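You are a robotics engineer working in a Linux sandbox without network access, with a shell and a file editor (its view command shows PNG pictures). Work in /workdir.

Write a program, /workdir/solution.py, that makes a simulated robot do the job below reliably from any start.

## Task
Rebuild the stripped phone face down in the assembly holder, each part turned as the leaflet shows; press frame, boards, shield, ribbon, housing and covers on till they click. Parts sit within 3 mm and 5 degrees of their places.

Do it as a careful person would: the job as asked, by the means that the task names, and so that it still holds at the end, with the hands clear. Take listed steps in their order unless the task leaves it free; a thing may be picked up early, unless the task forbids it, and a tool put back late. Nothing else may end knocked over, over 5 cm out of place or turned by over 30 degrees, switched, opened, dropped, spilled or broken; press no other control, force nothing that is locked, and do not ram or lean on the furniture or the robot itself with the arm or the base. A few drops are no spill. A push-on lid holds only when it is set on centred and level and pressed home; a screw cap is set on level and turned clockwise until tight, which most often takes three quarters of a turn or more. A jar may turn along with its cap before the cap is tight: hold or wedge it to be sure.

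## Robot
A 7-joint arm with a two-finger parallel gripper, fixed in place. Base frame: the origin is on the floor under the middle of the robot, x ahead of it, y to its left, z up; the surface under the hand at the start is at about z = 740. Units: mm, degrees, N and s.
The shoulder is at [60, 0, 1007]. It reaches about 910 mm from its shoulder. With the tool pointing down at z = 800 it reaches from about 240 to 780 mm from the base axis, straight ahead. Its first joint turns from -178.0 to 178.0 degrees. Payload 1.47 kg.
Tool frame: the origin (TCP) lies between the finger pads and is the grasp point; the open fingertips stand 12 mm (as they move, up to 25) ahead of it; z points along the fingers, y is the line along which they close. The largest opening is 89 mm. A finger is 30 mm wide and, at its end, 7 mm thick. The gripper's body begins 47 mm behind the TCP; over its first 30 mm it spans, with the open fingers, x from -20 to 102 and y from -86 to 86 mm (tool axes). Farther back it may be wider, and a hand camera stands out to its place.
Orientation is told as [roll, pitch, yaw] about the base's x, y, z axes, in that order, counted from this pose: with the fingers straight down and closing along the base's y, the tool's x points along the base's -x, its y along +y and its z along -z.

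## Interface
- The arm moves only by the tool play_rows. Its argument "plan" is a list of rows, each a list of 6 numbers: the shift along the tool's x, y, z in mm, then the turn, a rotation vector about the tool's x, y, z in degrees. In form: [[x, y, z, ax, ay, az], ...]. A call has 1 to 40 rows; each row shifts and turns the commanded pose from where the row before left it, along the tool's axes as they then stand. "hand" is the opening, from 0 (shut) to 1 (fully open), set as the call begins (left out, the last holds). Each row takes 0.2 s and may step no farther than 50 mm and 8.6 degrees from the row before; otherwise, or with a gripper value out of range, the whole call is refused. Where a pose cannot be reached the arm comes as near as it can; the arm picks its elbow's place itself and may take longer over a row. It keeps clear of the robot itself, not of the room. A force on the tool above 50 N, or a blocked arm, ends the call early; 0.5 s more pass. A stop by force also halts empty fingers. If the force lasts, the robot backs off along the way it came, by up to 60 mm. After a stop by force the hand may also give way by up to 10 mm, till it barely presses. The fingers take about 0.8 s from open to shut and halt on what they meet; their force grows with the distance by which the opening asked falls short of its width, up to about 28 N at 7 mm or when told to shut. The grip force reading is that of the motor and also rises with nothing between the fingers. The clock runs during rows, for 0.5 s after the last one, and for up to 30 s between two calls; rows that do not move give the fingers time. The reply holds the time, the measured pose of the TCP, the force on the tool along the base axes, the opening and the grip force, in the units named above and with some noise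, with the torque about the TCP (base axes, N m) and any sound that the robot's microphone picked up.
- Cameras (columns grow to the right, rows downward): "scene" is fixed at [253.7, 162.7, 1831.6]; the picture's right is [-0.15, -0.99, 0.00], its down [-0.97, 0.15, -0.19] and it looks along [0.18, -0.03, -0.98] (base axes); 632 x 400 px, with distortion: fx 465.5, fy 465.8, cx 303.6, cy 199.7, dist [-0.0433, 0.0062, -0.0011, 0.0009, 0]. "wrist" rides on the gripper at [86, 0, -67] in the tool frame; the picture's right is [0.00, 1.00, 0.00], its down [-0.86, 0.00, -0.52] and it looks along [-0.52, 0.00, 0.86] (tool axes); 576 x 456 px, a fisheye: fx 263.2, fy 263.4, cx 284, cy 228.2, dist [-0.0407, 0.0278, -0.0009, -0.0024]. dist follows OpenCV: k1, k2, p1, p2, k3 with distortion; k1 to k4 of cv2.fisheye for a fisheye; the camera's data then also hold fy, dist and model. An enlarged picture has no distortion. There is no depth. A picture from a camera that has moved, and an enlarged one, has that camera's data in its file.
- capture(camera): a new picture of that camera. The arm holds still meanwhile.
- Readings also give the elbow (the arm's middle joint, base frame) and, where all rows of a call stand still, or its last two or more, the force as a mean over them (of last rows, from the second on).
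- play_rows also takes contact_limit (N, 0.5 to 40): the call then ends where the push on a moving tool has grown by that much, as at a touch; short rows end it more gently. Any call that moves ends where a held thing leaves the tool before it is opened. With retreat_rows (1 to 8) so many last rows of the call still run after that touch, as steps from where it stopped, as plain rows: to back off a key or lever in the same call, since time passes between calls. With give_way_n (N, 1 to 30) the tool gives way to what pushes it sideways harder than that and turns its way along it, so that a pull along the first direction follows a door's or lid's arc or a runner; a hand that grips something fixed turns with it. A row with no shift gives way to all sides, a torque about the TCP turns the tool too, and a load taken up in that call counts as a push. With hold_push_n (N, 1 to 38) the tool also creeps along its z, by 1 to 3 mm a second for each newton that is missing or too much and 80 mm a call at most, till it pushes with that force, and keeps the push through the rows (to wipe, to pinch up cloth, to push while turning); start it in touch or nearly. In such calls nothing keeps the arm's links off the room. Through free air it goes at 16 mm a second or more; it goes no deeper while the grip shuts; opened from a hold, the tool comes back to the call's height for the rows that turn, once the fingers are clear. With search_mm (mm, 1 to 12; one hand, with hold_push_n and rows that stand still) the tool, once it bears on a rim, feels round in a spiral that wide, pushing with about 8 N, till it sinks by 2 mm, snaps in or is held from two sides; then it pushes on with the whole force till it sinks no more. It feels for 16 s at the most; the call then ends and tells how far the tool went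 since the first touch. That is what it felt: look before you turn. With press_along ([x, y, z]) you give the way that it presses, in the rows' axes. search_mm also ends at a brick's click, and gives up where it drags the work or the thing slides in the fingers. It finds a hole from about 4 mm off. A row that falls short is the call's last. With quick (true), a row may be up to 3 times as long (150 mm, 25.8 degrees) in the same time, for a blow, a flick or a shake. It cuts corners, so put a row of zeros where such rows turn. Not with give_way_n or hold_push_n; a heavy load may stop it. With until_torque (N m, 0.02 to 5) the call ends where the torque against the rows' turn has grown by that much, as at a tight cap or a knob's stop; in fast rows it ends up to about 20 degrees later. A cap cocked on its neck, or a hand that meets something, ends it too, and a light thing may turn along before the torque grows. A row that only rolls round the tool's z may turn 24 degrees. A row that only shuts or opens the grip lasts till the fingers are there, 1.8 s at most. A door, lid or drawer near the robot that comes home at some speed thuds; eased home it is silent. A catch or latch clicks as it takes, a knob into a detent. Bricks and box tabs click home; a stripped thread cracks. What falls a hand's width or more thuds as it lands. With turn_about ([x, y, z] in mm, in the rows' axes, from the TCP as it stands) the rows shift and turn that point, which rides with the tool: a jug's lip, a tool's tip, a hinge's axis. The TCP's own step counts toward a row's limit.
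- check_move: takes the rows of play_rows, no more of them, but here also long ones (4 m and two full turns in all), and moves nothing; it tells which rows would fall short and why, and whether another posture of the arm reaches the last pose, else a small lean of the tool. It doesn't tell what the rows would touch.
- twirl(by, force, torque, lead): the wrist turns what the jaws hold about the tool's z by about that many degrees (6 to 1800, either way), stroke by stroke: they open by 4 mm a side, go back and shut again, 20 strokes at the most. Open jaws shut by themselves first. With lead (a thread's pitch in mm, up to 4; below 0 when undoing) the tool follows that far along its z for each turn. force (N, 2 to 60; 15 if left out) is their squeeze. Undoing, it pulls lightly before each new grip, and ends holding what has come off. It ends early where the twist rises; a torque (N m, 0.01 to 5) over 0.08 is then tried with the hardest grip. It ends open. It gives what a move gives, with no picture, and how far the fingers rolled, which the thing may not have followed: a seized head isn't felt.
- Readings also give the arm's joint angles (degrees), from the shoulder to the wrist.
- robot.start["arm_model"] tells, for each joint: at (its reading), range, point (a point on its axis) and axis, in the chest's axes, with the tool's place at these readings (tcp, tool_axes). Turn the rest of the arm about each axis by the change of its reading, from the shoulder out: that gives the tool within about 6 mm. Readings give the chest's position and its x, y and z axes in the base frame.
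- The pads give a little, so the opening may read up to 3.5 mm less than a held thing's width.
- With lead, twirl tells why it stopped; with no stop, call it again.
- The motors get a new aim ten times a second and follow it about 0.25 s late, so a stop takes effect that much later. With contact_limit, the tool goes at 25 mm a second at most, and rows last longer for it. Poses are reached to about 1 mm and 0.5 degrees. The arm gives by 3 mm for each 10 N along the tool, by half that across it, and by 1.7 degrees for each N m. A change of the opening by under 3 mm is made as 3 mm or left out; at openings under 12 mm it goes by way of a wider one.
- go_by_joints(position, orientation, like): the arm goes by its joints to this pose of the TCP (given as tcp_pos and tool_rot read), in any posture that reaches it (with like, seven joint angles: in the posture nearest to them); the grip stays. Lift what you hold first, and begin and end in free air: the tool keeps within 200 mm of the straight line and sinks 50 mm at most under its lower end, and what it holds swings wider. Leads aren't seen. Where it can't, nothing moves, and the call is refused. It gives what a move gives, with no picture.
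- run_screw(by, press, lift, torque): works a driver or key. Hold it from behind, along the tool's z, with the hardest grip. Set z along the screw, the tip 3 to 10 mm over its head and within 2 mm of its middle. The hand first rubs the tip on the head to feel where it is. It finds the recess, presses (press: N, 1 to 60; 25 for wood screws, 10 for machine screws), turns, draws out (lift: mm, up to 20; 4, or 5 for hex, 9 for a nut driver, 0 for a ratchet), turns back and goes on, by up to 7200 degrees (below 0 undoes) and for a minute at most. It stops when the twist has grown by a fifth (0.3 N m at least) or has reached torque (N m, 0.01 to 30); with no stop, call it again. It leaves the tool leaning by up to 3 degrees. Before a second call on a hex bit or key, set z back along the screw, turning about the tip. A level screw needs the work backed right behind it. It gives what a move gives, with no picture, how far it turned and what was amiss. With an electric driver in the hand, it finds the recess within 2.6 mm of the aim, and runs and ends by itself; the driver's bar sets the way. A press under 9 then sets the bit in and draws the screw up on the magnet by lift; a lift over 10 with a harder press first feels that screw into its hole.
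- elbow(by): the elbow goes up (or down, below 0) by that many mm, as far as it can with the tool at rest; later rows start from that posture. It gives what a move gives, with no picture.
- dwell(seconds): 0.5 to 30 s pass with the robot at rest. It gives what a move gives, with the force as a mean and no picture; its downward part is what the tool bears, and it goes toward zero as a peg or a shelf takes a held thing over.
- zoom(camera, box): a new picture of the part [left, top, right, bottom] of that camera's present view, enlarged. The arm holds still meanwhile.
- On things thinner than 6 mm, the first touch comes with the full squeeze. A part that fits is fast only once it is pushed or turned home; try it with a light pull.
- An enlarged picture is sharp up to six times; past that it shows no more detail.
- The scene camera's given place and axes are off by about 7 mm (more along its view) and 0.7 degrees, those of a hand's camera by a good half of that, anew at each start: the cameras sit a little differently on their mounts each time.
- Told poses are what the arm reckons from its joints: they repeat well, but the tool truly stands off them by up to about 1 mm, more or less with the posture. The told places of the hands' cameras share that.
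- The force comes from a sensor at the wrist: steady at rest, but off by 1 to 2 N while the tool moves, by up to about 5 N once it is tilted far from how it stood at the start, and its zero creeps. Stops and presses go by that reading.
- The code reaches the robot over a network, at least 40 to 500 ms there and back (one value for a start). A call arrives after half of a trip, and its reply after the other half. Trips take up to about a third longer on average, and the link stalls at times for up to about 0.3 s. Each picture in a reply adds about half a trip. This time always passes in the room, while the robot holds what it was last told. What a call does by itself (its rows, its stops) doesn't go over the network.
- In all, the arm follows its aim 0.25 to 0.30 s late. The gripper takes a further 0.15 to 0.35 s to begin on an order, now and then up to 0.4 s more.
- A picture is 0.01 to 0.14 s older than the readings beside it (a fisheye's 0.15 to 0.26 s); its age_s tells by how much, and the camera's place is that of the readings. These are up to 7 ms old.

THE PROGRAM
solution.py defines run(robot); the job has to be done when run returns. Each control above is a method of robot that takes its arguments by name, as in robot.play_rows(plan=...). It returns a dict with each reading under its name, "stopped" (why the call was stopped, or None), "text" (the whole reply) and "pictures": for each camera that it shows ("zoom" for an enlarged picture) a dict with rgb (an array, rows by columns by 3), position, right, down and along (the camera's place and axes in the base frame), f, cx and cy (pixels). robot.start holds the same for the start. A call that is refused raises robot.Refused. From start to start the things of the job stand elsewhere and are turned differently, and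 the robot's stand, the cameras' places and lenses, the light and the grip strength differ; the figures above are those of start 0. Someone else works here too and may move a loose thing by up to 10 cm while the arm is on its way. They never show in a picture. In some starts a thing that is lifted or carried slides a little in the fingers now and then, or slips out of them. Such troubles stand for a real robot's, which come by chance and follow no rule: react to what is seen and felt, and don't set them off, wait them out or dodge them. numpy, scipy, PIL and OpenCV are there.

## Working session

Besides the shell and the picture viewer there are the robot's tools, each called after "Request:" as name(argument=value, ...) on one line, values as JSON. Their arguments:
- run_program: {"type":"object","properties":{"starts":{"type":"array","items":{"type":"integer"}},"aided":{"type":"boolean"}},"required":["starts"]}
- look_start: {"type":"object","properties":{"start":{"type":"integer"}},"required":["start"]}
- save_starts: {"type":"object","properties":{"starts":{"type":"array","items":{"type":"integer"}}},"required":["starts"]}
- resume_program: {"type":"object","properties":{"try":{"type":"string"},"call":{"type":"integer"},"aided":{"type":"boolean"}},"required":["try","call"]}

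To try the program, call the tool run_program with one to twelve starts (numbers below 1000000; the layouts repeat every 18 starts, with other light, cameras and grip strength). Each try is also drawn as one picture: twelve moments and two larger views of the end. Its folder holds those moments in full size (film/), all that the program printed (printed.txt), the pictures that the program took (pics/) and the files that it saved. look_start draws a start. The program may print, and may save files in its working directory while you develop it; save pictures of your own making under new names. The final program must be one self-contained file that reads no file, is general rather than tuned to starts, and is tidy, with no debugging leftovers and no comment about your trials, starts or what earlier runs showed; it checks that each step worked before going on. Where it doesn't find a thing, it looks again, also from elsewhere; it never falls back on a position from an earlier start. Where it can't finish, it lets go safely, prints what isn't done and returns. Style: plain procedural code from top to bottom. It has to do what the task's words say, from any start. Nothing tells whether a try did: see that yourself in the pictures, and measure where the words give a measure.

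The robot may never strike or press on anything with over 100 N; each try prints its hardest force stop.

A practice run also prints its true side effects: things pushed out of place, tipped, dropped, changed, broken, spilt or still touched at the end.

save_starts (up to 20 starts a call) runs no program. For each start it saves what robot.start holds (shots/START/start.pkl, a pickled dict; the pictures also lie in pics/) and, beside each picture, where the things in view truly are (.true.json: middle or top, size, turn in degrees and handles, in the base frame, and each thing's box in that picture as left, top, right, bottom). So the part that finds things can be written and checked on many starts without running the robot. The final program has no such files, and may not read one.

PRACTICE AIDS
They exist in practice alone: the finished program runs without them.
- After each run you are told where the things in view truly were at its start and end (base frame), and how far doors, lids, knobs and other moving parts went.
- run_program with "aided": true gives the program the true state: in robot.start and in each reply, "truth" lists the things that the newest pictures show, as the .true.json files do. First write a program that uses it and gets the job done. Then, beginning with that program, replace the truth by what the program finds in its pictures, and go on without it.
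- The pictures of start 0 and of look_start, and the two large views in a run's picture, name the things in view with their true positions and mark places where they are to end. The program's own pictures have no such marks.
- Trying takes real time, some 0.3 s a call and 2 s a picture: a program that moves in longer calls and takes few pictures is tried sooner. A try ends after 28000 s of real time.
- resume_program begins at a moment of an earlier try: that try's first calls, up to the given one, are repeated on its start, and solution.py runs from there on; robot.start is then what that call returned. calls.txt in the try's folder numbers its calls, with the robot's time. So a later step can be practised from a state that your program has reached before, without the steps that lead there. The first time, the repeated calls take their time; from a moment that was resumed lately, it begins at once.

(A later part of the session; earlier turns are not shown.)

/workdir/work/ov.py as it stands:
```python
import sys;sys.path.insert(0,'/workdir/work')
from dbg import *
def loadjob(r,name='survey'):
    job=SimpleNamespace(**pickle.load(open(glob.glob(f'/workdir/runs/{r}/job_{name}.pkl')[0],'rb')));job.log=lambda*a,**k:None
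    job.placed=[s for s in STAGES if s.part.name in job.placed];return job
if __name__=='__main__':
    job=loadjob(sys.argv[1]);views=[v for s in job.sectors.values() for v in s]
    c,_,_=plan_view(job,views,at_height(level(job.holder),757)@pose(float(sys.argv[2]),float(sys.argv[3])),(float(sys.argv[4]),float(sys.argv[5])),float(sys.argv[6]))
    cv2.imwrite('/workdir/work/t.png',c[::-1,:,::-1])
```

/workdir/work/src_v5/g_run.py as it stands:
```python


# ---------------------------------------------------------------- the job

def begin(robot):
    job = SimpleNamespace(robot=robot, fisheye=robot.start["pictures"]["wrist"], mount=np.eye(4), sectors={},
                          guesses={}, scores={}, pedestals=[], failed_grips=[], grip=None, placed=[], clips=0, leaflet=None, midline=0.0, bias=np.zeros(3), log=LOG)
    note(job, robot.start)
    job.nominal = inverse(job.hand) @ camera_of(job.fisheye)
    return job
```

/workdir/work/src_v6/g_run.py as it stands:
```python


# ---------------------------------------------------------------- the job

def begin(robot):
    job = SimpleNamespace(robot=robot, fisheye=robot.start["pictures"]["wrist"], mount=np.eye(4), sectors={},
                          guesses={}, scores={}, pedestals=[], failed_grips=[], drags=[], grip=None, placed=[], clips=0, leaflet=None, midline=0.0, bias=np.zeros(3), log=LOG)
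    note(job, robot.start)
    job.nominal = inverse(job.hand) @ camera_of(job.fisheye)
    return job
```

```bash
cd /workdir; sed -n 296,466p src/f_handle.py
```

```text
    frame, share = max(fits, key=lambda fit: fit[1] - 0.02 * apart(fit[0], guess))
    job.log("base", stage.on.name, fits[0][1], share, inverse(guess) @ frame)
    return frame @ inverse(stack[first][1]) if share > 0.4 else job.phone


def inspect(job, stage, frame):
    """Measures a part near its seat anew, also with each of the last pictures lined up with the phone."""
    job.phone = find_phone(job, stage, job.views, frame)
    lined_up = [altered(view, told=job.phone @ inverse(find_phone(job, stage, [view], frame)) @ view.told)
                for view in job.views]
    plain, closer = (measure(job, views, stage.part, frame) for views in (job.views, lined_up))
    job.log("inspect", plain[1], inverse(seat_of(job, stage)) @ plain[0], closer[1], inverse(seat_of(job, stage)) @ closer[0])
    return upright(job, stage.part, (closer if closer[1] > plain[1] - 0.03 else plain)[0])


# ---------------------------------------------------------------- handling a part

def reach_down(job, hand, grip):
    """Lowers the open fingers round a part, for a thin one till they touch down. Returns whether they got there."""
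    tips = (hand @ pose(z=-lead(grip.width)))[2, 3]
    if not travel(job, raised(hand, max(8 + grip.depth, TABLE + 34 - tips)), opening=grip.width + 7):
        return False
    if grip.depth < 3:
        move(job, raised(hand, 6), step=6, rest=2, contact_limit=3.0)
        touch(job, raised(hand, -3), 3.0)
        job.log("PINCH", job.hand[2, 3] - hand[2, 3], grip.depth)
        return job.hand[2, 3] < hand[2, 3] + grip.depth + 2
    stop = touch(job, hand, 2.0, 3.0)
    short = 0.0 if stop is None else max(0.0, stop + 0.5 - hand[2, 3])
    if short: job.log("SHORT", short, grip.depth)
    if grip.depth - short < 2.0:
        return grip.lean > 0 and grip.depth - short > 0
    return settle(job, raised(hand, short), (0, 0, -lead(grip.width)), (0.7, 0.9, 0.25, 9))


def pick(job, stage, grip):
    """Takes a part by its sides. Returns its pose in the hand's frame, or None."""
    job.log("grip", grip.tips, grip.direct, grip.cost)
    frame = grip.frame
    hand = frame @ grip.tips @ pose(-job.midline, 0, lead(grip.width))
    if reach_down(job, hand, grip):
        set_opening(job, max(grip.width - 12, 0))
        job.log("gripped", job.opening, job.reply["finger_force"], job.reply["ft_force"])
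        held = inverse(at_height(hand, job.hand[2, 3])) @ frame if is_holding(job, grip) else None
        if held is not None and grip.direct:
            held = see_held(job, stage, held, (3, 0.05))
        if held is not None:
            job.grip = grip
            on_pedestal = abs(frame[2, 3] - stage.part.size[2] - TABLE - PEDESTAL_HEIGHT) < 1.5
            if is_small(stage.part) and on_pedestal and not lies_on_something(job, stage, frame):
                job.pedestals.append((stage.part, at_height(frame, TABLE + PEDESTAL_HEIGHT)))
            return held
        set_opening(job, grip.width + 7)
    job.log("NOPICK", job.reply["stopped"])
    job.failed_grips.append(grip)
    rise(job, 15)
    return None


def is_holding(job, grip):
    return grip.width - 4.5 < job.opening < grip.width + 2.5


def let_go(job):
    set_opening(job, release_opening(job.grip.width))
    job.grip = None
    rise(job, 18)


def carry(job, stage, held, target):
    """Takes the held part to a pose of the hand. Where it slips out, notes where to look for it."""
    if move(job, raised(job.aim, 8), step=4, rest=0) and travel(job, target, step=35):
        return True
    job.guesses[stage.part.name] = [at_height(level(job.hand @ held), TABLE + 12)]
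    move(job, rest=5)
    job.log("LOST", stage.part.name, job.hand, job.opening)
    if is_holding(job, job.grip):
        raise Trouble(f"the arm was stopped while it carried the {stage.part.name}")
    job.grip = None
    return False


def hand_at_seat(job, stage, held):
    lean = pose(pitch=job.grip.lean)
    return level(seat_of(job, stage)) @ inverse(level(lean @ held)) @ lean


def place(job, stage, held):
    """Sets the held part onto its seat and lets go."""
    between_pins = stage.on is HOLDER
    if not carry(job, stage, held, raised(hand_at_seat(job, stage, held) @ pose(0, 0 if between_pins else -14), 24)):
        return
    seen = see_held(job, stage, held, (0.05, 3))
    if seen is not None:
        if abs(seen[2, 3] - held[2, 3]) > 0.5: job.log("SLID", stage.part.name, inverse(held) @ seen)
        held, job.midline = seen, seen[0, 3]
    view = look_at(job, stage.part, seat_of(job, stage), 30 if between_pins else 22)
    job.phone = find_phone(job, stage, [view], view.hand @ held)
    seat = level(seat_of(job, stage))
    deeper = held[2, 3] + lead(job.grip.width) - inverse(job.grip.tips)[2, 3]
    lift = max(job.grip.lift + deeper, 1.5 if stage.press else 0.4)
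    over = raised(hand_at_seat(job, stage, held), lift)
    entry = max(3, 15 - lift) if between_pins else 3
    slack = 0.3 if between_pins else 0.15
    if (move(job, raised(over, entry + 8), raised(over, entry), rest=0)
            and settle(job, raised(over, entry), held[:3, 3], (slack, slack, 0.3, 12 / stage.part.size[1]))):
        touch(job, raised(job.aim, -entry), 2.0, 2.0)
    job.log("down", bool(job.reply["stopped"]), inverse(seat) @ job.hand @ held, job.reply["ft_force"])
    let_go(job)
    job.guesses[stage.part.name] = [seat]


def free_spot(job, thing, hand):
    """A pose for a part on the bare table near the holder that the hand, placed like this to it, can reach."""
    half, scale = 560, 0.25
    plane = at_height(level(job.holder), TABLE)
    bare, _ = table_map(job, overviews(job), plane, half, scale)
    room = cv2.distanceTransform(np.pad(bare, 1).astype(np.uint8), cv2.DIST_L2, 5)[1:-1, 1:-1] / scale
    radius = np.linalg.norm(thing.size[:2]) / 2
    rows, columns = np.nonzero(room > radius + 9)
    x, y = columns / scale - half, rows / scale - half
    low = low_points(pose(z=TABLE + thing.size[2]) @ hand)

    def body_is_clear(place):
        points = apply(place, low)
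        cells = np.clip((apply(inverse(plane), points)[:, 1::-1] + half) * scale, 0, len(room) - 1).astype(int)
        return not any(table_margin(job, point) > 10 for point in points[room[tuple(cells.T)] < 4])

    for index in np.argsort(np.hypot(x, y) - 20 * np.minimum(room[rows, columns] - radius, 35)):
        place = plane @ pose(x[index], y[index], thing.size[2])
        if (280 < polar(place)[1] < 660 and all(apart(place, other) > 45 for _, other in loose_parts(job, thing.name))
                and all(reachable(job, place @ pose(z=20, yaw=turn)) for turn in (-70, 0, 70))):
            for turn in (0, 90, -90, 180):
                if reachable(job, place @ pose(yaw=turn) @ hand) and body_is_clear(place @ pose(yaw=turn)):
                    return place @ pose(yaw=turn)
    raise Trouble("there is no room on the table")


def set_aside(job, stage, held, lean=0.0):
    """Puts the held part down on the table. Let go with a lean, it tips onto its back."""
    hand = inverse(held) @ pose(0, -15, -lead(job.grip.width), pitch=lean) @ pose(0, 15, lead(job.grip.width))
    target = free_spot(job, stage.part, hand)
    if carry(job, stage, held, raised(target @ inverse(held), 30)):
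        move(job, raised(target @ hand, 30), raised(target @ hand, 8), step=10)
        touch(job, raised(target @ hand, -8))
        job.log("aside", stage.part.name, target, job.hand @ held)
        let_go(job)
        job.guesses[stage.part.name] = [target]


def shut_hand(job, tips):
    """A pose of the hand, either way round, that has its shut fingertips at this pose, or None."""
    hands = [tips @ pose(yaw=turn) @ pose(-job.midline, 0, lead(0)) for turn in (0, 180)]
    return next((hand for hand in hands if reachable(job, hand, 0)), None)


def lower_onto(job, tips):
    """Sets the shut fingertips onto what lies at this pose. Returns whether they met it."""
    hand = shut_hand(job, tips)
    if hand is None or not travel(job, raised(hand, max(8, TABLE + 34 - tips[2, 3])), opening=0):
        return False
    return touch(job, raised(hand, -7)) is not None


def lift_off(job):
    """Leaves a push upward, and takes up the commanded pose where the push has left it."""
    move(job, raised(job.aim, 30), step=6, rest=4)
    job.aim = job.hand.copy()


def drag(job, tips, start, end):
```

```bash
cd /workdir; cat src/d_vision.py; cat src/g_run.py
```

```text
def blot(job, view, frame, xs, ys, zs):
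    """Marks what a block hides in the picture."""
    pixels = np.clip(project(job, view, apply(frame, corners(xs, ys, zs))), -2e4, 2e4)
    cv2.fillConvexPoly(view.free, cv2.convexHull(pixels.astype(np.int32)), 0)


def blot_hand(job, view):
    view.free = np.ones(view.rgb.shape[:2], np.uint8)
    half, hand = view.opening / 2, view.hand @ pose(job.midline, 0, -lead(view.opening))
    for side in (-1, 1):
        blot(job, view, hand, side * np.array([half - 0.6, half + 8.5]), (-16, 14), (0, 42))
        blot(job, view, hand, side * np.array([half + 5, half + 16]), (-12, 12), (16, 42))
    view.free[max(0, int(view.centre[1] + view.f * np.tan(np.radians(26)))):] = 0


# ---------------------------------------------------------------- finding a part roughly

def trace(outline, step):
    """Points along a rounded outline, and the outward normals there."""
    radius, inner = outline.radius, outline.half - outline.radius
    points, normals = [], []
    for quarter in range(4):
        normal = np.array([np.cos(quarter * np.pi / 2), np.sin(quarter * np.pi / 2)]).round()
        along = np.array([-normal[1], normal[0]])
        half = max(abs(along) @ inner - 0.2, 0)
        count = int(np.ceil(2 * half / step))
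        for share in (np.arange(count) + 0.5) / max(count, 1):
            points.append(normal * (abs(normal) @ inner + radius) + along * half * (2 * share - 1))
            normals.append(normal)
        count = int(np.ceil(np.pi / 2 * radius / step)) if radius > 0.7 or not inner.any() else 0
        for angle in (quarter + (np.arange(count) + 0.5) / max(count, 1)) * np.pi / 2:
            normals.append(np.array([np.cos(angle), np.sin(angle)]))
            points.append(inner * (normal + along) + radius * normals[-1])
    return np.array(points) + outline.middle, np.array(normals)


def edge_model(outlines, step):
    """Rows of point, normal, the side from which it shows (0 for any) and the outline's number."""
    rows = []
    for number, outline in enumerate(outlines):
        points, normals = trace(outline, step)
        feet = [(outline.z - abs(outline.wall), np.sign(outline.wall))] if outline.wall else []
        for z, side in [(outline.z, 0)] + feet:
            fill = np.ones((len(points), 1))
            rows.append(np.hstack([points, z * fill, normals, 0 * fill, side * fill, number * fill]))
    return np.vstack(rows)


def depth_inside(outline, points):
    """How far the points lie inside an outline (below 0 outside it)."""
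    beyond = np.abs(points[..., :2] - outline.middle) - outline.half + outline.radius
    return outline.radius - np.linalg.norm(np.maximum(beyond, 0), axis=-1) - np.minimum(beyond.max(-1), 0)


def colour_model(thing, blur):
    """Points spread over a part's top, and the colours that they should show."""
    across = [np.linspace(-half + blur, half - blur, 23) for half in thing.size[:2] / 2]
    points = corners(*across, [0])
    colours, solid = np.zeros((len(points), 3)), depth_inside(thing.outlines[0], points) > 0.9 * blur
    for outline in thing.outlines:
        depth = depth_inside(outline, points)
        if outline.colour is None:
            solid &= depth < -blur
        else:
            cover = np.clip(0.5 + depth / blur / 2, 0, 1)[:, None]
            colours = colours * (1 - cover) + cover * outline.colour
            points[depth > 0, 2] = outline.z
    return points[solid], colours[solid]


def likeness(seen, wanted):
    """How alike two lists of colours are (1 at the most), whatever the exposure."""
    def features(colours):
        red, green, blue = (colours / (colours.mean() + 25)).T
        shade = (red + green + blue) / 3
        return np.r_[shade - shade.mean(), red - green, blue - green]

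    a, b, noise = features(seen.astype(float)), features(wanted), len(seen) * 0.13 ** 2
    return (a @ b + noise) / np.sqrt((a @ a + noise) * (b @ b + noise))


def facing(model, eye):
    """Which of the model's points show from an eye, given in the model's frame."""
    toward = eye - model[:, :3]
    slope = (toward * model[:, 3:6]).sum(1) / toward[:, 2]
    return (model[:, 6] == 0) | (slope * model[:, 6] > 0.3)


def plan_view(job, views, plane, half, scale, sharp=False):
    """The plane seen from above: its colours, and a field of the directions of its edges."""
    size = (2 * np.ceil(np.array(half) * scale)).astype(int) + 1
    to_plane = np.array([[1, 0, -(size[0] // 2)], [0, 1, -(size[1] // 2)], [0, 0, scale]])
    colours = np.zeros((size[1], size[0], 3), np.uint8)
    field = np.zeros((size[1], size[0], 2), np.float32)
    best = np.zeros((size[1], size[0]), np.float32)
    for view in views:
        local = inverse(camera_pose(job, view)) @ plane
        pinhole = np.array([[view.f, 0, view.centre[0]], [0, view.f, view.centre[1]], [0, 0, 1]])
        warp = pinhole @ local[:3, [0, 1, 3]] @ to_plane
        flags = cv2.INTER_LINEAR | cv2.WARP_INVERSE_MAP
        blur = max(0.3, 0.4 * view.f / max(local[2, 3], 50) / scale)
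        rgb = cv2.warpPerspective(cv2.GaussianBlur(view.rgb, (0, 0), blur), warp, tuple(size), flags=flags,
                                  borderMode=cv2.BORDER_REPLICATE)
        inside = cv2.distanceTransform(np.pad(view.free, 1), cv2.DIST_L1, 3)[1:-1, 1:-1]
        inside = cv2.warpPerspective(inside, warp, tuple(size), flags=flags)
        shade = cv2.GaussianBlur(np.log(rgb.astype(np.float32) + 40), (0, 0), 0.7)
        gx, gy = cv2.Sobel(shade, -1, 1, 0, scale=0.125), cv2.Sobel(shade, -1, 0, 1, scale=0.125)
        xx, yy, xy = (gx * gx).sum(2), (gy * gy).sum(2), (gx * gy).sum(2)
        strongest = (cv2.dilate(xx + yy, np.ones((3, 3))) if sharp else xx + yy) + 0.03 ** 2
        better = inside > best
        field[better] = (np.dstack([xx - yy, 2 * xy]) / strongest[..., None])[better]
        colours[better], best[better] = rgb[better], inside[better]
    return colours, field, best > 0


def search(job, views, thing, plane, reach, swing, scale, count=1):
    """The best matches (score, pose) of a part within reach (mm) and swing (degrees) of a pose."""
    radius = np.linalg.norm(thing.size[:2]) / 2
    margin = int(np.ceil((radius + 5) * scale))
    near, sharp = np.max(reach) < 60, np.max(reach) < 2
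    colours, field, seen = plan_view(job, views, plane, np.ones(2) * reach + margin / scale, scale, sharp)
    eye = apply(inverse(plane), camera_pose(job, views[0])[:3, 3])

    def cells_of(points):
        flat = points[:, :2] + (points[:, :2] - eye[:2]) * points[:, 2:] / (eye[2] - points[:, 2:])
        return np.round(flat * scale).astype(int)

    model = edge_model([o for o in thing.outlines if o.half.min() * scale > 1.4 and (near or o.z < 4)], 0.7 / scale)
    swing = min(swing, thing.period / 2)
    steps = int(np.ceil(2 * swing / np.degrees((1.0 if sharp else 1.8) / (radius * scale))))
    best, best_yaw = np.float32(-1), 0.0
    for yaw in ((np.arange(steps) + 0.5) / steps * 2 - 1) * swing:
        turned = pose(yaw=yaw)
        shown = model[facing(model, apply(inverse(turned), eye)) & (near | (model[:, 6] == 0))]
        cells = np.clip(cells_of(apply(turned, shown[:, :3])) + margin, 0, 2 * margin)
        nx, ny, _ = apply(turned, shown[:, 3:6]).T
        number = shown[:, 7].astype(int)
        weights = np.bincount(number)[number] ** -0.3
        template = np.zeros((2 * margin + 1, 2 * margin + 1, 2), np.float32)
        np.add.at(template, (cells[:, 1], cells[:, 0]),
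                  np.c_[nx * nx - ny * ny, 2 * nx * ny] * (weights / weights.sum())[:, None])
        score = cv2.matchTemplate(field, template, cv2.TM_CCORR)
        best, best_yaw = np.maximum(best, score), np.where(score > best, yaw, best_yaw)
    peaks = np.argwhere(best >= cv2.dilate(best, np.ones((3 if near else margin // 6 * 2 + 3,) * 2)))
    spots, wanted = colour_model(thing, max(0.5, 1.1 / scale))
    found = []
    for row, column in peaks[np.argsort(-best[tuple(peaks.T)])[:300]]:
        x, y = (np.array([column, row]) - np.array(best.shape[::-1]) // 2) / scale
        local = pose(x, y, 0, best_yaw[row, column])
        limit = np.array(seen.shape[::-1]) - 1
        cells = tuple(np.clip(cells_of(apply(local, spots)) + limit // 2, 0, limit).T[::-1])
        shown = seen[cells]
        if shown.mean() > 0.15:
            score = best[row, column] / max(shown.mean(), 0.7) * likeness(colours[cells][shown], wanted[shown])
            found.append((score, plane @ local))
    return sorted(found, key=lambda match: -match[0])[:count]


def distinct(matches, gap):
    """The matches (score, pose), the best first, without those that lie within gap of a better one."""
    kept = []
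    for score, frame in sorted(matches, key=lambda match: -match[0]):
        if all(apart(frame, other) > gap for _, other in kept):
            kept.append((score, frame))
    return kept


def spot(job, view, thing, guess, reach, swing):
    """The best match (score, pose) near a guess, to a fraction of a millimetre. A close fit decides between rivals."""
    radius = np.linalg.norm(thing.size[:2]) / 2
    rough = [(0.0, guess)]
    if reach > 2:
        rough = distinct(search(job, [view], thing, guess, reach, swing, min(3.0, 70 / radius), 40), 2.5)
    matches = [(max(score, fine), frame) for score, place in rough[:4] if score >= 0.5 * rough[0][0]
               for fine, frame in search(job, [view], thing, place, 1.8, max(1.0, 60 / radius), min(5.0, 240 / radius))]
    if len(matches) > 1:
        shares = [refine(job, [view], thing.outlines, frame, (1, 1, 0.1, 0.2, 0.2, 2), 0.6)[1] for _, frame in matches]
        return matches[np.argmax(np.add(shares, [score for score, _ in matches]))]
    return matches[0] if matches else (0.0, guess)


# ---------------------------------------------------------------- measuring a part closely

def find_edges(job, view, model, frame, reach):
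    """Looks across each edge of the model for the picture's edge, within reach (mm).

    Returns the model rows that should show, whether each was found, and for each the pixel where
    it lies, the direction across it, and the pixels to a millimetre in that direction.
    """
    model = model[facing(model, apply(inverse(frame), camera_pose(job, view)[:3, 3]))]
    pixels = project(job, view, apply(frame, model[:, :3]))
    cells = np.round(pixels).astype(int)
    inside = ((cells > 3) & (cells < np.array(view.free.shape[::-1]) - 4)).all(1)
    inside[inside] = view.free[cells[inside, 1], cells[inside, 0]] > 0
    model, pixels = model[inside], pixels[inside]
    if not len(model):
        return model, np.zeros(0, bool), pixels, pixels, np.zeros(0)
    along = project(job, view, apply(frame, model[:, :3] + 0.1 * np.cross([0, 0, 1], model[:, 3:6]))) - pixels
    along /= np.linalg.norm(along, axis=1)[:, None]
    across = np.c_[along[:, 1], -along[:, 0]]
    outward = project(job, view, apply(frame, model[:, :3] + 0.1 * model[:, 3:6])) - pixels
    scale = np.abs((outward * across).sum(1)) / 0.1
    span = int(np.ceil(2 * reach * np.median(scale))) + 8
    offsets = np.arange(-span, span + 1) / 2
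    spots = (pixels[:, None, None] + across[:, None, None] * offsets[:, None, None]
             + along[:, None, None] * np.array([-2.0, -1, 0, 1, 2])[:, None])
    spots = spots.reshape(len(model), -1, 2).astype(np.float32)
    profile = cv2.remap(view.rgb.astype(np.float32), spots[..., 0], spots[..., 1], cv2.INTER_LINEAR,
                        borderMode=cv2.BORDER_REPLICATE).reshape(len(model), -1, 5, 3).mean(2)
    rise = np.linalg.norm(profile[:, 6:] + profile[:, 5:-1] + profile[:, 4:-2]
                          - profile[:, 2:-4] - profile[:, 1:-5] - profile[:, :-6], axis=2) / 3
    before, middle, after, offsets = rise[:, :-2], rise[:, 1:-1], rise[:, 2:], offsets[4:-4]
    width = np.maximum(reach * scale, 1.2)[:, None]
    least = np.clip(0.12 * profile.mean((1, 2)), 2.5, 8)[:, None]
    merit = (np.sqrt(middle) * (middle >= np.maximum(before, after)) * (middle > least)
             * np.exp(-(offsets / width) ** 2) * (np.abs(offsets) < 1.2 * width))
    pick = np.arange(len(model)), merit.argmax(1)
    curve = np.minimum(before[pick] - 2 * middle[pick] + after[pick], -1e-6)
    offset = offsets[pick[1]] + np.clip(0.25 * (before[pick] - after[pick]) / curve, -0.5, 0.5)
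    return model, merit[pick] > 0, pixels + across * offset[:, None], across, scale


def misfit(job, view, frame, edges):
    """How far the found edges lie from the model (mm), and how that varies with part and camera."""
    model, _, pixels, across, scale = (item[edges[1]] for item in edges)
    to_camera = inverse(camera_pose(job, view)) @ frame
    local = apply(to_camera, model[:, :3])
    rays = local[:, :2] / local[:, 2:]
    error = ((pixels - view.centre - view.f * rays) * across).sum(1) / scale
    slope = np.c_[across, -(across * rays).sum(1)] * (view.f / local[:, 2] / scale)[:, None]
    own = slope @ to_camera[:3, :3]
    return error, np.c_[own, np.cross(model[:, :3], own)], -np.c_[slope, np.cross(local, slope)]


def refine(job, views, outlines, guess, spread, reach=0.8):
    """Fits a pose to the pictures. spread tells how far off the guess may be, along and about its axes.

    Returns the pose and the share of the model's edges that the pictures bear out.
    """
    model = edge_model(outlines, np.clip(sum(o.half.sum() for o in outlines) / 150, 0.25, 1.2))
    prior = np.r_[spread[:3], np.radians(spread[3:])] ** -2.0
    frame, share = guess, 0.0
    for width in np.geomspace(reach, 0.3, 5):
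        edges = [find_edges(job, view, model, frame, width) for view in views]
        for _ in range(4):
            fits = [misfit(job, view, frame, found) for view, found in zip(views, edges)]
            error, slopes = np.concatenate([fit[0] for fit in fits]), np.vstack([fit[1] for fit in fits])
            if len(error) < 12:
                return guess, 0.0
            weights = 1 / (1 + (error / (0.4 * width)) ** 2) * min(1, 60 / len(error)) / (0.2 * width) ** 2
            drift = inverse(guess) @ frame
            pull = prior * np.r_[drift[:3, 3], turn_of(drift)]
            step = np.linalg.solve(slopes.T * weights @ slopes + np.diag(prior), slopes.T @ (weights * error) - pull)
            frame = frame @ nudge(step)
        share = (np.abs(error - slopes @ step) < 0.25).sum() / sum(len(found[0]) for found in edges)
    return frame, share


def crossing(job, views, frames):
    """The point nearest to the lines of sight from the cameras through these poses."""
    normal, right = np.zeros((3, 3)), np.zeros(3)
    for view, frame in zip(views, frames):
        ray = frame[:3, 3] - camera_pose(job, view)[:3, 3]
        across = np.eye(3) - np.outer(ray, ray) / (ray @ ray)
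        normal, right = normal + across, right + across @ frame[:3, 3]
    return np.linalg.solve(normal + 1e-4 * np.eye(3), right + 1e-4 * frames[-1][:3, 3])


def tilted_round(frame, angle):
    return [frame @ pose(yaw=way) @ pose(pitch=angle) @ pose(yaw=-way) for way in range(0, 360, 45)]


def spot_steep(job, views, thing, planes):
    """The pose, at the tilt of one of the planes, that suits all the pictures best."""
    tries = [[spot(job, view, thing, plane, 6, 20) for view in views] for plane in planes]
    matches = max(tries, key=lambda matches: min(score for score, _ in matches))
    frame = max(matches, key=lambda match: match[0])[1].copy()
    frame[:3, 3] = crossing(job, views, [place for _, place in matches])
    return frame


def measure(job, views, thing, guess):
    """Fits a part's pose, level unless a tilt suits the pictures clearly better. Returns it and its share."""
    radius = np.linalg.norm(thing.size[:2]) / 2
    angle, reach = min(16, 400 / radius), max(1.2, radius / 15)

    def fit_tilted(starts):
        fits = [refine(job, views, thing.outlines, start, (5, 5, 8, 8, 8, 5), reach) for start in starts]
        return refine(job, views, thing.outlines, max(fits, key=lambda fit: fit[1])[0], (3, 3, 3, 8, 8, 5))

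    frame, share = refine(job, views, thing.outlines, level(guess), (3, 3, 3, 0.2, 0.2, 5))
    while share < 0.93:
        tilted = fit_tilted([frame] + tilted_round(frame, angle))
        if tilted[1] < share + 0.05 and share < 0.8:
            tilted = fit_tilted([spot_steep(job, views, thing, tilted_round(level(frame), 1.75 * angle))])
        if tilted[1] < share + 0.05:
            break
        frame, share = tilted
    return frame, share


# ---------------------------------------------------------------- the job

def begin(robot):
    """What is known as the job begins."""
    job = SimpleNamespace(robot=robot, fisheye=robot.start["pictures"]["wrist"], mount=np.eye(4), bias=np.zeros(3),
                          midline=0.0, sectors={}, leaflet=None, guesses={}, scores={}, pedestals=[],
                          failed_grips=[], drags=[], grip=None, placed=[], clips=0)
    job.log = LOG
    note(job, robot.start)
    job.aim = job.hand.copy()
    job.nominal = inverse(job.hand) @ camera_of(job.fisheye)
    return job


def withdraw(job):
    """Sets down whatever is still held, and takes the open hand up and clear."""
    if job.grip is not None:
        touch(job, at_height(job.aim, TABLE), 2.0, 4.0)
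        let_go(job)
    move(job, raised(job.aim, max(0, TABLE + 220 - job.aim[2, 3])), step=25)
    set_opening(job, FULL_OPENING)


def run(robot):
    job = begin(robot)
    try:
        survey(job)
        clear_strays(job)
        for stage in STAGES:
            install(job, stage)
    except Exception as trouble:
        missing = ", ".join(stage.part.name for stage in STAGES if stage not in job.placed)
        print(f"Stopped, as {trouble}. Not fitted: {missing}.")
        job.log("FAIL", traceback.format_exc()[-400:].replace("\n", " "))
    else:
        print("The phone is rebuilt.")
    withdraw(job)
```

```bash
cd /workdir; cat src/a_head.py src/b_parts.py src/e_survey.py; cat work/sp4.py
```

```text
"""Rebuilds the stripped phone in the assembly holder, part by part, as the leaflet shows.

Poses are 4 x 4 matrices in the base frame (mm, degrees). A part's frame lies in the middle of its
top face, with y toward the phone's top end. The hand's frame lies at the TCP, with x along the
line on which the fingers close, y toward the wrist camera and z up.
"""
from types import SimpleNamespace

import cv2
import numpy as np
from scipy.spatial.transform import Rotation

TABLE = 740.0
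SHOULDER = np.array([60.0, 0.0])
TOOL_DOWN = np.diag([-1.0, 1.0, -1.0])
HAND_TO_TOOL = np.array([[0, 1, 0, 0], [1, 0, 0, 0], [0, 0, -1, 0], [0, 0, 0, 1.0]])
FULL_OPENING = 89.0
# How far the fingertips stand ahead of the TCP at each opening.
LEAD = np.array([(0, 24.6), (5.6, 25.0), (11.9, 25.4), (19.9, 25.55), (30.4, 25.1), (45.5, 23.8),
                 (60.9, 21.5), (72.8, 18.5), (89.2, 12.6)])
KNUCKLE_HEIGHT = 8.5
PAD_HEIGHT = 8.0
REST_HEIGHT = 5.4
PEDESTAL_HEIGHT = 13.0
GROUND_REACH = 130


class Trouble(Exception):
    """A step can't be finished."""


# ---------------------------------------------------------------- the parts

BLACK, DARK, GREY, SILVER = (28, 29, 31), (58, 60, 64), (102, 106, 112), (200, 203, 204)
GOLD, ORANGE, TEAL, BLUE = (210, 170, 85), (225, 130, 45), (50, 150, 178), (38, 58, 140)


def box(colour, x, y, width, length, radius=0.0, z=0.0, wall=0.0):
    """A rounded outline at height z, with a wall down from it outside (> 0) or inside (< 0)."""
    return SimpleNamespace(colour=colour, middle=np.array([x, y], float), radius=radius, z=z, wall=wall,
                           half=np.array([width, length]) / 2)


def disc(colour, x, y, diameter, z=0.0):
    return box(colour, x, y, diameter, diameter, diameter / 2, z)


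def lens(y, ring, glass, pupil):
    return [disc(GREY, 0, y, ring, 0.1), disc(BLACK, 0, y, glass, 0.15), disc(BLUE, 0, y, pupil, 0.2)]


def part(name, colour, size, radius, period, marks, studs=()):
    """A part's looks from above, which repeat each time it turns by period degrees, and its pins."""
    body = box(colour, 0, 0, size[0], size[1], radius, 0.0, size[2])
    return SimpleNamespace(name=name, size=np.array(size, float), outlines=[body] + marks, period=period,
                           studs=list(studs))


HOLDER = part("assembly holder", DARK, (110, 184, 10), 6, 360, [
    box((230, 190, 40), 0, 85.4, 92, 9, 0, 0.1), box((90, 108, 126), 0, 0, 52, 130, 4, PAD_HEIGHT)], [
    box(DARK, 65.5, 0, 22, 23), box(DARK, -65.5, 0, 22, 23)] + [
    disc(GREY, x * side, y * end, 8, 22.5) for x, y in ((36.3, 27), (14, 74.3)) for side in (-1, 1) for end in (-1, 1)])
SCREEN = part("screen", DARK, (66, 142, 1.6), 8, 360, [
    box(GOLD, 0, -3, 60, 126, 3, 0.2), box(DARK, 0, -56, 30, 24, 1, 0.2), box(GOLD, 0, -56, 14, 6, 0, 0.3),
    disc(BLUE, -2, 64, 6, 0.2)])
POCKETS = [(-22, 59, 14.8, 14.8), (-22, 41, 11.8, 11.8), (-2, 62, 8.8, 8.8), (18, 62, 16.8, 8.8),
           (-20.5, -61.5, 17.8, 11.8), (-6, -60.5, 7.8, 14.8)]
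FRAME = part("frame", DARK, (66, 142, 4.3), 8, 360, [
    box(SILVER, 0, 0, 63, 139, 6.5, 0, -1), box(SILVER, 0, -9, 56.8, 66.8, 0.5, -1, -2),
    box(SILVER, 9, 40.5, 42.7, 27.7, 1.2, -1), box(SILVER, 15, -57.5, 30.7, 21.7, 1.2, -1),
    disc(DARK, -24, -49.2, 9.75, -1)] + [box(DARK, *pocket, 0.5, -1) for pocket in POCKETS], [
    disc(GOLD, x, y, 3, 1.3) for x, y in ((-8, 50), (26, 50), (4, -51), (26, -64))])
LARGE_BOARD = part("large board", TEAL, (42, 27, 1.2), 1, 360, [
    disc(GOLD, -17, 9.5, 4.6), disc(GOLD, 17, 9.5, 4.6), box(DARK, -4, -2, 14, 11, 0, 1.0, 1.0),
    box(DARK, 11.5, 2, 7, 6, 0, 0.75), box(SILVER, 13, -9.5, 9, 4, 0, 0.55)])
SMALL_BOARD = part("small board", TEAL, (30, 21, 1.2), 1, 360, [
    disc(GOLD, -11, 6.5, 4.6), disc(GOLD, 11, -6.5, 4.6), box(SILVER, 7, 7.5, 9, 4, 0, 0.55),
    box(SILVER, -4.4, -7, 8.4, 6.8, 0, 2.7)])
GOLD_CAMERA = part("gold camera", GOLD, (11, 11, 5.6), 0.5, 90, lens(0, 7.7, 5.8, 2.6))
LARGE_CAMERA = part("large camera", DARK, (14, 14, 5.8), 0.5, 90, lens(0, 11.2, 8.56, 3.75))
EAR_SPEAKER = part("ear speaker", (170, 50, 47), (16, 8, 4.6), 0.5, 180, [box(DARK, 0, 0, 11, 3, 1.5, 0.2)])
SELFIE_CAMERA = part("selfie camera", BLUE, (8, 8, 5), 0.5, 90, [box(GOLD, 0, 0, 4.5, 4.5, 0, 0.2)])
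JACK = part("headphone jack", (205, 175, 40), (7, 14, 5.3), 0.5, 180, [
    box((130, 95, 30), x, y, 1.65, 1.65, 0, 0.1) for x in (-2.42, 2.42) for y in (-4, 0, 4)])
LOUDSPEAKER = part("loudspeaker", DARK, (17, 11, 5), 0.5, 180, [
    box(SILVER, 0, 0, 13.1, 7.6, 2.2, 0.2), box(DARK, 0, 0, 9, 4, 1.7, 0.2)])
MOTOR = part("vibration motor", SILVER, (9, 9, 4.4), 4.5, 1, [disc((60, 165, 90), 0, 0, 6, 0.2)])
BATTERY = part("battery", SILVER, (56, 66, 4.9), 1.5, 360, [
    box(DARK, 0, 28, 55, 9, 1, 0.1), box(ORANGE, -16, 29.2, 12, 6.5, 0, 0.2)])
SHIELD = part("shield", SILVER, (19, 16, 2.9), 1, 180, [
    disc(DARK, x, y, 0.85) for x in (-6, 0, 6) for y in (-4.5, 4.5)])
RIBBON = part("ribbon", SILVER, (10, 87, 1.2), 1.2, 180, [box(ORANGE, 0, 0, 10, 75)])
HOUSING = part("housing", DARK, (66, 142, 1.2), 8, 360, [
    box(None, -22, 50, 15, 33, 2.5), box(None, 0, -9.5, 60, 70, 2.5), box(DARK, 12, 48, 26.8, 22.8, 2, 0.1),
    box(DARK, 12, 48, 20.3, 16.3, 1, 0.1), box(GREY, 0, -58, 40, 9, 2, 0.1)])
BACK_PLATE = part("back plate", (97, 131, 162), (66, 142, 1), 8, 360, [box(None, -22, 50, 15, 33, 2.4, 0, -1)])
LENS_COVER = part("lens cover", BLACK, (19, 37, 2.2), 4, 180, lens(9, 11.24, 8.56, 3.75) + lens(-9, 11.24, 8.56, 3.75))


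def area(thing):
    return thing.size[0] * thing.size[1]


def stage(thing, on, x, y, top, press=()):
    """A part's place: by what it is aligned, and where its top lies over the holder's pad.

    press lists the spots at which it is pushed home. The fingertips reach depth below its top.
    """
    return SimpleNamespace(part=thing, on=on, seat=pose(x, y, top), press=press, depth=8.0 if on is HOLDER else 6.5)


DECK = 5.2
STAGES = [
    stage(SCREEN, HOLDER, 0, 0, 1.6),
    stage(FRAME, HOLDER, 0, 0, DECK + 1, [(0, 0)]),
    stage(LARGE_BOARD, FRAME, 9, 40.5, DECK + 1.2, [(-2, 0)]),
    stage(SMALL_BOARD, FRAME, 15, -57.5, DECK + 1.2, [(-4.4, 3.5)]),
    stage(GOLD_CAMERA, FRAME, -22, 41, DECK + 3.8),
    stage(LARGE_CAMERA, FRAME, -22, 59, DECK + 3.8),
    stage(EAR_SPEAKER, FRAME, 18, 62, DECK + 2.9),
    stage(SELFIE_CAMERA, FRAME, -2, 62, DECK + 3.4),
    stage(MOTOR, FRAME, -24, -49.2, DECK + 2.9),
    stage(LOUDSPEAKER, FRAME, -20.5, -61.5, DECK + 3.2),
    stage(JACK, FRAME, -6, -60.5, DECK + 3.4),
    stage(BATTERY, FRAME, 0, -9, DECK + 2.9),
    stage(SHIELD, FRAME, 5, 38.5, DECK + 4.1, [(0, 0)]),
    stage(RIBBON, FRAME, 22, -9.5, DECK + 3.8, [(1.5, 0), (1.5, 36), (1.5, -36)]),
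    stage(HOUSING, HOLDER, 0, 0, DECK + 6.1, [(0, 42), (0, -50)]),
    stage(BACK_PLATE, HOLDER, 0, 0, DECK + 7.4, [(0, 0)]),
    stage(LENS_COVER, BACK_PLATE, -22, 50, DECK + 9.7, [(0, 0), (22, -100), (36, 0)]),
]


# ---------------------------------------------------------------- the lie of the land

def overview(job, bearing):
    """Looks at a sector of the table from high up."""
    untangle(job)
    move(job, at_height(level(job.aim), max(job.aim[2, 3], TABLE + 150)),
         from_polar(bearing, 480, 0, TABLE + 330) @ pose(pitch=13), rest=2, opening=FULL_OPENING)
    ground = from_polar(bearing, 0, 0, TABLE + 15)
    tiles = [((-240, 5), (500, 770)), ((-5, 240), (500, 770)), ((-170, 5), (230, 510)), ((-5, 170), (230, 510))]
    views = [look(job, apply(ground, corners(xs, ys, [0]))) for xs, ys in tiles]
    job.sectors[bearing] = [view for view in views if view]


def search_scale(thing):
    return np.clip(44 / np.linalg.norm(thing.size[:2]), 0.46, 1.6)


def table_margin(job, point):
    """How far a point lies inside the table's outline."""
    return cv2.pointPolygonTest(job.table, point[:2].tolist(), True)


def over_table(job, frame):
    return table_margin(job, frame[:2, 3]) > -10 and 200 < polar(frame)[1] < 800


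def candidates(job, thing, z, count):
    """Where a part may lie, by the overviews, the likeliest first."""
    found = []
    for bearing, views in job.sectors.items():
        found += search(job, views, thing, from_polar(bearing, 510, 0, z), (250, 280), 180, search_scale(thing), count)
    return distinct([match for match in found if over_table(job, match[1])], 15)[:count]


def find_holder(job):
    """Sweeps the table till the holder shows, and then covers the rests on both its sides."""
    best = (0.0, None)
    for bearing in (0, 32, 64, -32, 96, -64):
        overview(job, bearing)
        plane = from_polar(bearing, 510, 0, TABLE + 10)
        best = max([best] + search(job, job.sectors[bearing], HOLDER, plane, (250, 280), 180, 0.4),
                   key=lambda match: match[0])
        if best[0] > 0.5:
            break
    if best[0] < 0.3:
        raise Trouble("the assembly holder wasn't found")
    job.holder = best[1]
    for bearing in (32, 64, 96, 0, -32, -64):
        if bearing not in job.sectors and abs(bearing - polar(job.holder)[0]) < 60:
            overview(job, bearing)


def overviews(job):
    return [view for sector in job.sectors.values() for view in sector]


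def table_map(job, views, plane, half, scale):
    """Where in a plane the pictures show the bare green table, and where they show anything."""
    colours, _, seen = plan_view(job, views, plane, (half, half), scale)
    red, green, blue = np.moveaxis(colours.astype(float), 2, 0)
    return seen & (green > 1.2 * red) & (green > 0.98 * blue), seen


def find_table(job):
    """Finds the outline of the table's top round the holder."""
    half, scale = 560, 0.2
    plane = at_height(level(job.holder), TABLE)
    bare, _ = table_map(job, overviews(job), plane, half, scale)
    bare = cv2.morphologyEx(bare.astype(np.uint8), cv2.MORPH_OPEN, np.ones((5, 5)))
    points = np.pad(np.argwhere(bare)[:, ::-1] / scale - half, ((0, 0), (0, 1)))
    job.table = cv2.convexHull(apply(plane, points)[:, :2].astype(np.float32))


def find_leaflet(job):
    """Finds the foot of the leaflet, which leans back behind the holder, and blots out its drawings."""
    half, scale = 600, 0.25
    plane = at_height(level(job.holder), TABLE)
    bare, seen = table_map(job, overviews(job), plane, half, scale)
    paper = np.where(bare, -1, seen).astype(np.float32)
    y, x = np.mgrid[-45:46:4, -242:243:4]
    template = np.where((np.abs(x) < 210) & (y > 0), 1.0, -1.0 * (y < 12) * (y > -25)).astype(np.float32)
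    middle, best = half * scale, (-np.inf, None)
    for yaw in np.arange(-50, 50.1, 1.5):
        turned = cv2.warpAffine(paper, cv2.getRotationMatrix2D((middle, middle), yaw, 1), paper.shape[::-1])
        score = cv2.filter2D(turned, -1, template, borderType=cv2.BORDER_CONSTANT) / np.abs(template).sum()
        score[:int(middle + 95 * scale)] = -1
        _, top, _, (column, row) = cv2.minMaxLoc(score)
        if top > best[0]:
            best = top, pose(yaw=yaw) @ pose((column - middle) / scale, (row - middle) / scale)
    job.leaflet = plane @ best[1] @ pose(pitch=60) if best[0] > 0.5 else None


def hide_leaflet(job, views):
    for view in views if job.leaflet is not None else ():
        blot(job, view, job.leaflet, (-215, 215), (8, 305), [0])


def clear_of_leaflet(job, hand, opening=FULL_OPENING):
    if job.leaflet is None:
        return True
    body = np.vstack([corners((-35, 35), (104,), (45, 110)), corners((-88, 88), (-25, 25), (45, 110)),
                      corners((-opening / 2 - 10, opening / 2 + 10), (-15, 15), [-25])])
    x, y, z = apply(inverse(job.leaflet) @ hand, body).T
    return not ((np.abs(x) < 235) & (y < 325) & (z < 12)).any()


def calibrate(job):
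    """Finds how the wrist camera truly sits on the hand, from views of the holder all round."""
    facing_out = yaw_of(job.holder) - polar(job.holder)[0] + 90
    views, frames = [], []
    for x, y, z, twist in ((0, -70, 170, 0), (45, -45, 125, 0), (20, -20, 140, -80), (-45, -45, 125, 0),
                           (-20, -20, 140, 80)):
        hand = level(job.holder) @ pose(x, y, z, twist - wrap(facing_out))
        if not clear_of_leaflet(job, hand):
            hand = raised(hand, 60)
        move(job, hand, rest=4)
        view = look(job, apply(job.holder, corners((-62, 62), (-100, 100), [0])))
        tries = [spot(job, view, HOLDER, raised(job.holder, dz), 20, 6) for dz in ((0,) if views else (-9, -3, 3, 9))]
        frame = max(tries, key=lambda match: match[0])[1]
        frame, _ = refine(job, [view], HOLDER.outlines, frame, (5, 5, 8, 1.5, 1.5, 3), 3.0)
        frame, share = refine(job, [view], HOLDER.outlines, frame, (5, 5, 8, 1.5, 1.5, 3))
        if share > 0.45:
            views.append(view)
            frames.append(frame)
            job.holder = frame
    if len(views) < 3:
        raise Trouble("the holder couldn't be measured")
    match_readings(job, views)
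    job.log("bias", job.bias, job.nominal, [(v.told @ inverse(job.nominal))[:3, 3] - v.reading[:3, 3] - job.bias for v in views])
    model = edge_model(HOLDER.outlines, 1.2)
    edges = [find_edges(job, view, model, frame, 0.4) for view, frame in zip(views, frames)]
    for width in (3, 3, 1, 1, 0.3, 0.3, 0.2, 0.2):
        fits = [misfit(job, view, job.holder, found) for view, found in zip(views, edges)]
        error, slopes = np.concatenate([f[0] for f in fits]), np.vstack([np.c_[f[1], f[2]] for f in fits])
        weights = 1 / (1 + (error / width) ** 2)
        error, weights = np.r_[error, TABLE + HOLDER.size[2] - job.holder[2, 3]], np.r_[weights, 100]
        slopes = np.vstack([slopes, np.eye(12)[2]])
        step = np.linalg.solve(slopes.T * weights @ slopes + 1e-2 * np.eye(12), slopes.T @ (weights * error))
        job.holder, job.mount = job.holder @ nudge(step[:6]), job.mount @ nudge(step[6:])
    job.log("calib", np.median(np.abs(error)), job.mount, job.holder, views=views, frame=job.holder, thing=HOLDER)


def feel_height(job):
    """Touches the holder's pad, and so ties the heights that the camera sees to the fingertips."""
    pad = raised(level(job.holder), PAD_HEIGHT)
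    above = pad @ pose(z=lead(12))
    move(job, raised(above, 40), opening=12)
    move(job, raised(above, 8), rest=3)
    if touch(job, raised(above, -30)) is None:
        raise Trouble("the holder's pad wasn't felt")
    offset = job.hand[2, 3] - lead(job.opening) - pad[2, 3]
    job.holder = raised(job.holder, offset)
    job.mount = inverse(job.nominal) @ pose(z=offset) @ job.nominal @ job.mount
    job.phone = raised(job.holder, PAD_HEIGHT)
    move(job, raised(above, 45))


def covers(thing, frame, point, margin=0.0):
    """Whether a part that lies at this pose comes within margin of the point, seen from above."""
    return depth_inside(thing.outlines[0], apply(inverse(level(frame)), point)) > -margin


def list_guesses(job, thing, matches):
    """Notes where a part may lie. A match that may be a detail of a larger thing counts less."""
    larger = [(HOLDER, job.holder)] + [pair for pair in loose_parts(job, thing.name) if area(pair[0]) > area(thing)]
    matches = [(score * (0.6 if any(covers(*other, frame[:3, 3]) for other in larger) else 1.0), frame)
               for score, frame in matches if over_table(job, frame)]
    matches.sort(key=lambda match: -match[0])
    job.scores[thing.name] = matches[0][0] if matches else 0.0
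    job.guesses[thing.name] = [frame for score, frame in matches[:4] if score > max(0.15, 0.35 * matches[0][0])]
    job.log("guesses", thing.name, [(round(float(s), 2), *f[:2, 3].round().tolist(), round(yaw_of(f))) for s, f in matches[:4]])


def look_round(job, things, offset):
    """Looks for parts in new overviews, taken from bearings between the first ones."""
    job.sectors = {}
    bearings = np.arange(job.bearings[0] - 32, job.bearings[-1] + 1, 32) + offset
    for bearing in bearings[::1 if polar(job.aim)[0] < bearings.mean() else -1]:
        overview(job, bearing)
    hide_leaflet(job, overviews(job))
    for thing in things:
        list_guesses(job, thing, candidates(job, thing, TABLE + 9 + thing.size[2], 6))


def survey(job):
    """Finds the holder and the leaflet, and where each part seems to lie."""
    take_posture(job, 0)
    find_holder(job)
    find_leaflet(job)
    calibrate(job)
    feel_height(job)
    find_leaflet(job)
    job.log("felt", job.mount, job.holder, job.leaflet)
    hide_leaflet(job, overviews(job))
    find_table(job)
    job.bearings = sorted(job.sectors)
    things = sorted((stage.part for stage in STAGES), key=area, reverse=True)
    for thing in things:
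        list_guesses(job, thing, candidates(job, thing, TABLE + PEDESTAL_HEIGHT + thing.size[2], 6))
    dazzled = [thing for thing in things if job.scores[thing.name] < 0.45]
    if dazzled:
        look_round(job, dazzled, 16)
from sp import *
def resight(run,n,guess=None,dz=0):
    D=pickle.load(open(f'/workdir/runs/{run}/v{n:03d}.pkl','rb'));job=SimpleNamespace(mount=D['mount'],guesses={},placed=[],sectors={},log=lambda*a,**k:print('   ',*[fmt(x) if isinstance(x,np.ndarray) else ('%.2f'%x if isinstance(x,float) else x) for x in a]))
    views=[SimpleNamespace(**v) for v in D['views']];it=iter(views)
    core.view_from=lambda*a:next(it);core.map_ground=lambda*a:None;job.phone=D['frame']
    t=time.time();f=sight(job,BY[D['thing']],raised(level(D['frame']),dz) if guess is None else guess,22,25);print(run,n,None if f is None else fmt(f),'%.1fs'%(time.time()-t))
if __name__=='__main__':
    resight('041_start55',60,pose(323,93,755.9,-76));resight('041_start55',64,pose(323,93,747.9,-76))
    resight('041_start63',72,pose(373,423,746,-46));resight('041_start63',73,pose(363,433,750,-49));resight('041_start63',71,pose(338,438,752,-45))
    D=pickle.load(open('/workdir/runs/041_start56/v054.pkl','rb'));v=SimpleNamespace(**D['views'][0]);core.look_at=lambda*a:v
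    job=SimpleNamespace(mount=D['mount'],hand=v.hand,log=lambda*a,**k:print(a[2:4]))
    print(fmt(see_held(job,STAGES[12],pose(0.1,-2,-19.14),(3,.05))))
```

```bash
cd /workdir; cat work/sp.py | head -30; ls runs/042_start75 | head -20; grep -n -i "battery" runs/042_start75/printed.txt | cut -c1-170 | head -50
```

```text
import sys;sys.path.insert(0,'/workdir/work')
from ov import *
import re,collections,core
from multiprocessing import Pool
def cases(runs):
    C=[]
    for d in sorted(sum((glob.glob('/workdir/runs/%s_*'%r) for r in runs),[])):
        L=open(d+'/log.txt').read().split('\n')
        for l,nx in zip(L,L[1:]):
            m=re.search(r' sight ([a-z ]+?) (-?[0-9.]+) .* #(\d+)',l)
            if m and re.search(r' (grip|base|stray) ',nx): C.append((d,int(m.group(3)),m.group(1)))
    return C
def spot2(job, view, thing, guess, reach, swing):
    radius = np.linalg.norm(thing.size[:2]) / 2
    rough = search(job, [view], thing, guess, reach, swing, min(3.0, 70 / radius), 40)
    kept=[]
    for score, frame in rough:
        if score > 0.5 * rough[0][0] and all(apart(frame, other) > 2.5 for _, other in kept): kept.append((score, frame))
    out=[]
    for score, frame in kept[:4]:
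        for fine, frame in search(job, [view], thing, frame, 1.8, max(1.0, 60 / radius), min(5.0, 240 / radius)):
            share=refine(job,[view],thing.outlines,frame,(1,1,0.1,.2,.2,2),0.6)[1] if len(kept)>1 else 0
            out.append((score,fine,share,frame))
    return out
def one(a):
    d,n,name=a
    D=pickle.load(open(f'{d}/v{n:03d}.pkl','rb'));job=SimpleNamespace(mount=D['mount']);th=BY[name];T=D['frame'];out=[]
    if T[2,2]<.995: return out
    rng=np.random.default_rng(n)
    for i,v in enumerate(D['views']):
calls.txt
film
film.png
job_back_plate.pkl
job_battery.pkl
job_ear_speaker.pkl
job_frame.pkl
job_gold_camera.pkl
job_headphone_jack.pkl
job_housing.pkl
job_large_board.pkl
job_large_camera.pkl
job_lens_cover.pkl
job_loudspeaker.pkl
job_ribbon.pkl
job_screen.pkl
job_selfie_camera.pkl
job_shield.pkl
job_small_board.pkl
job_strays.pkl
```

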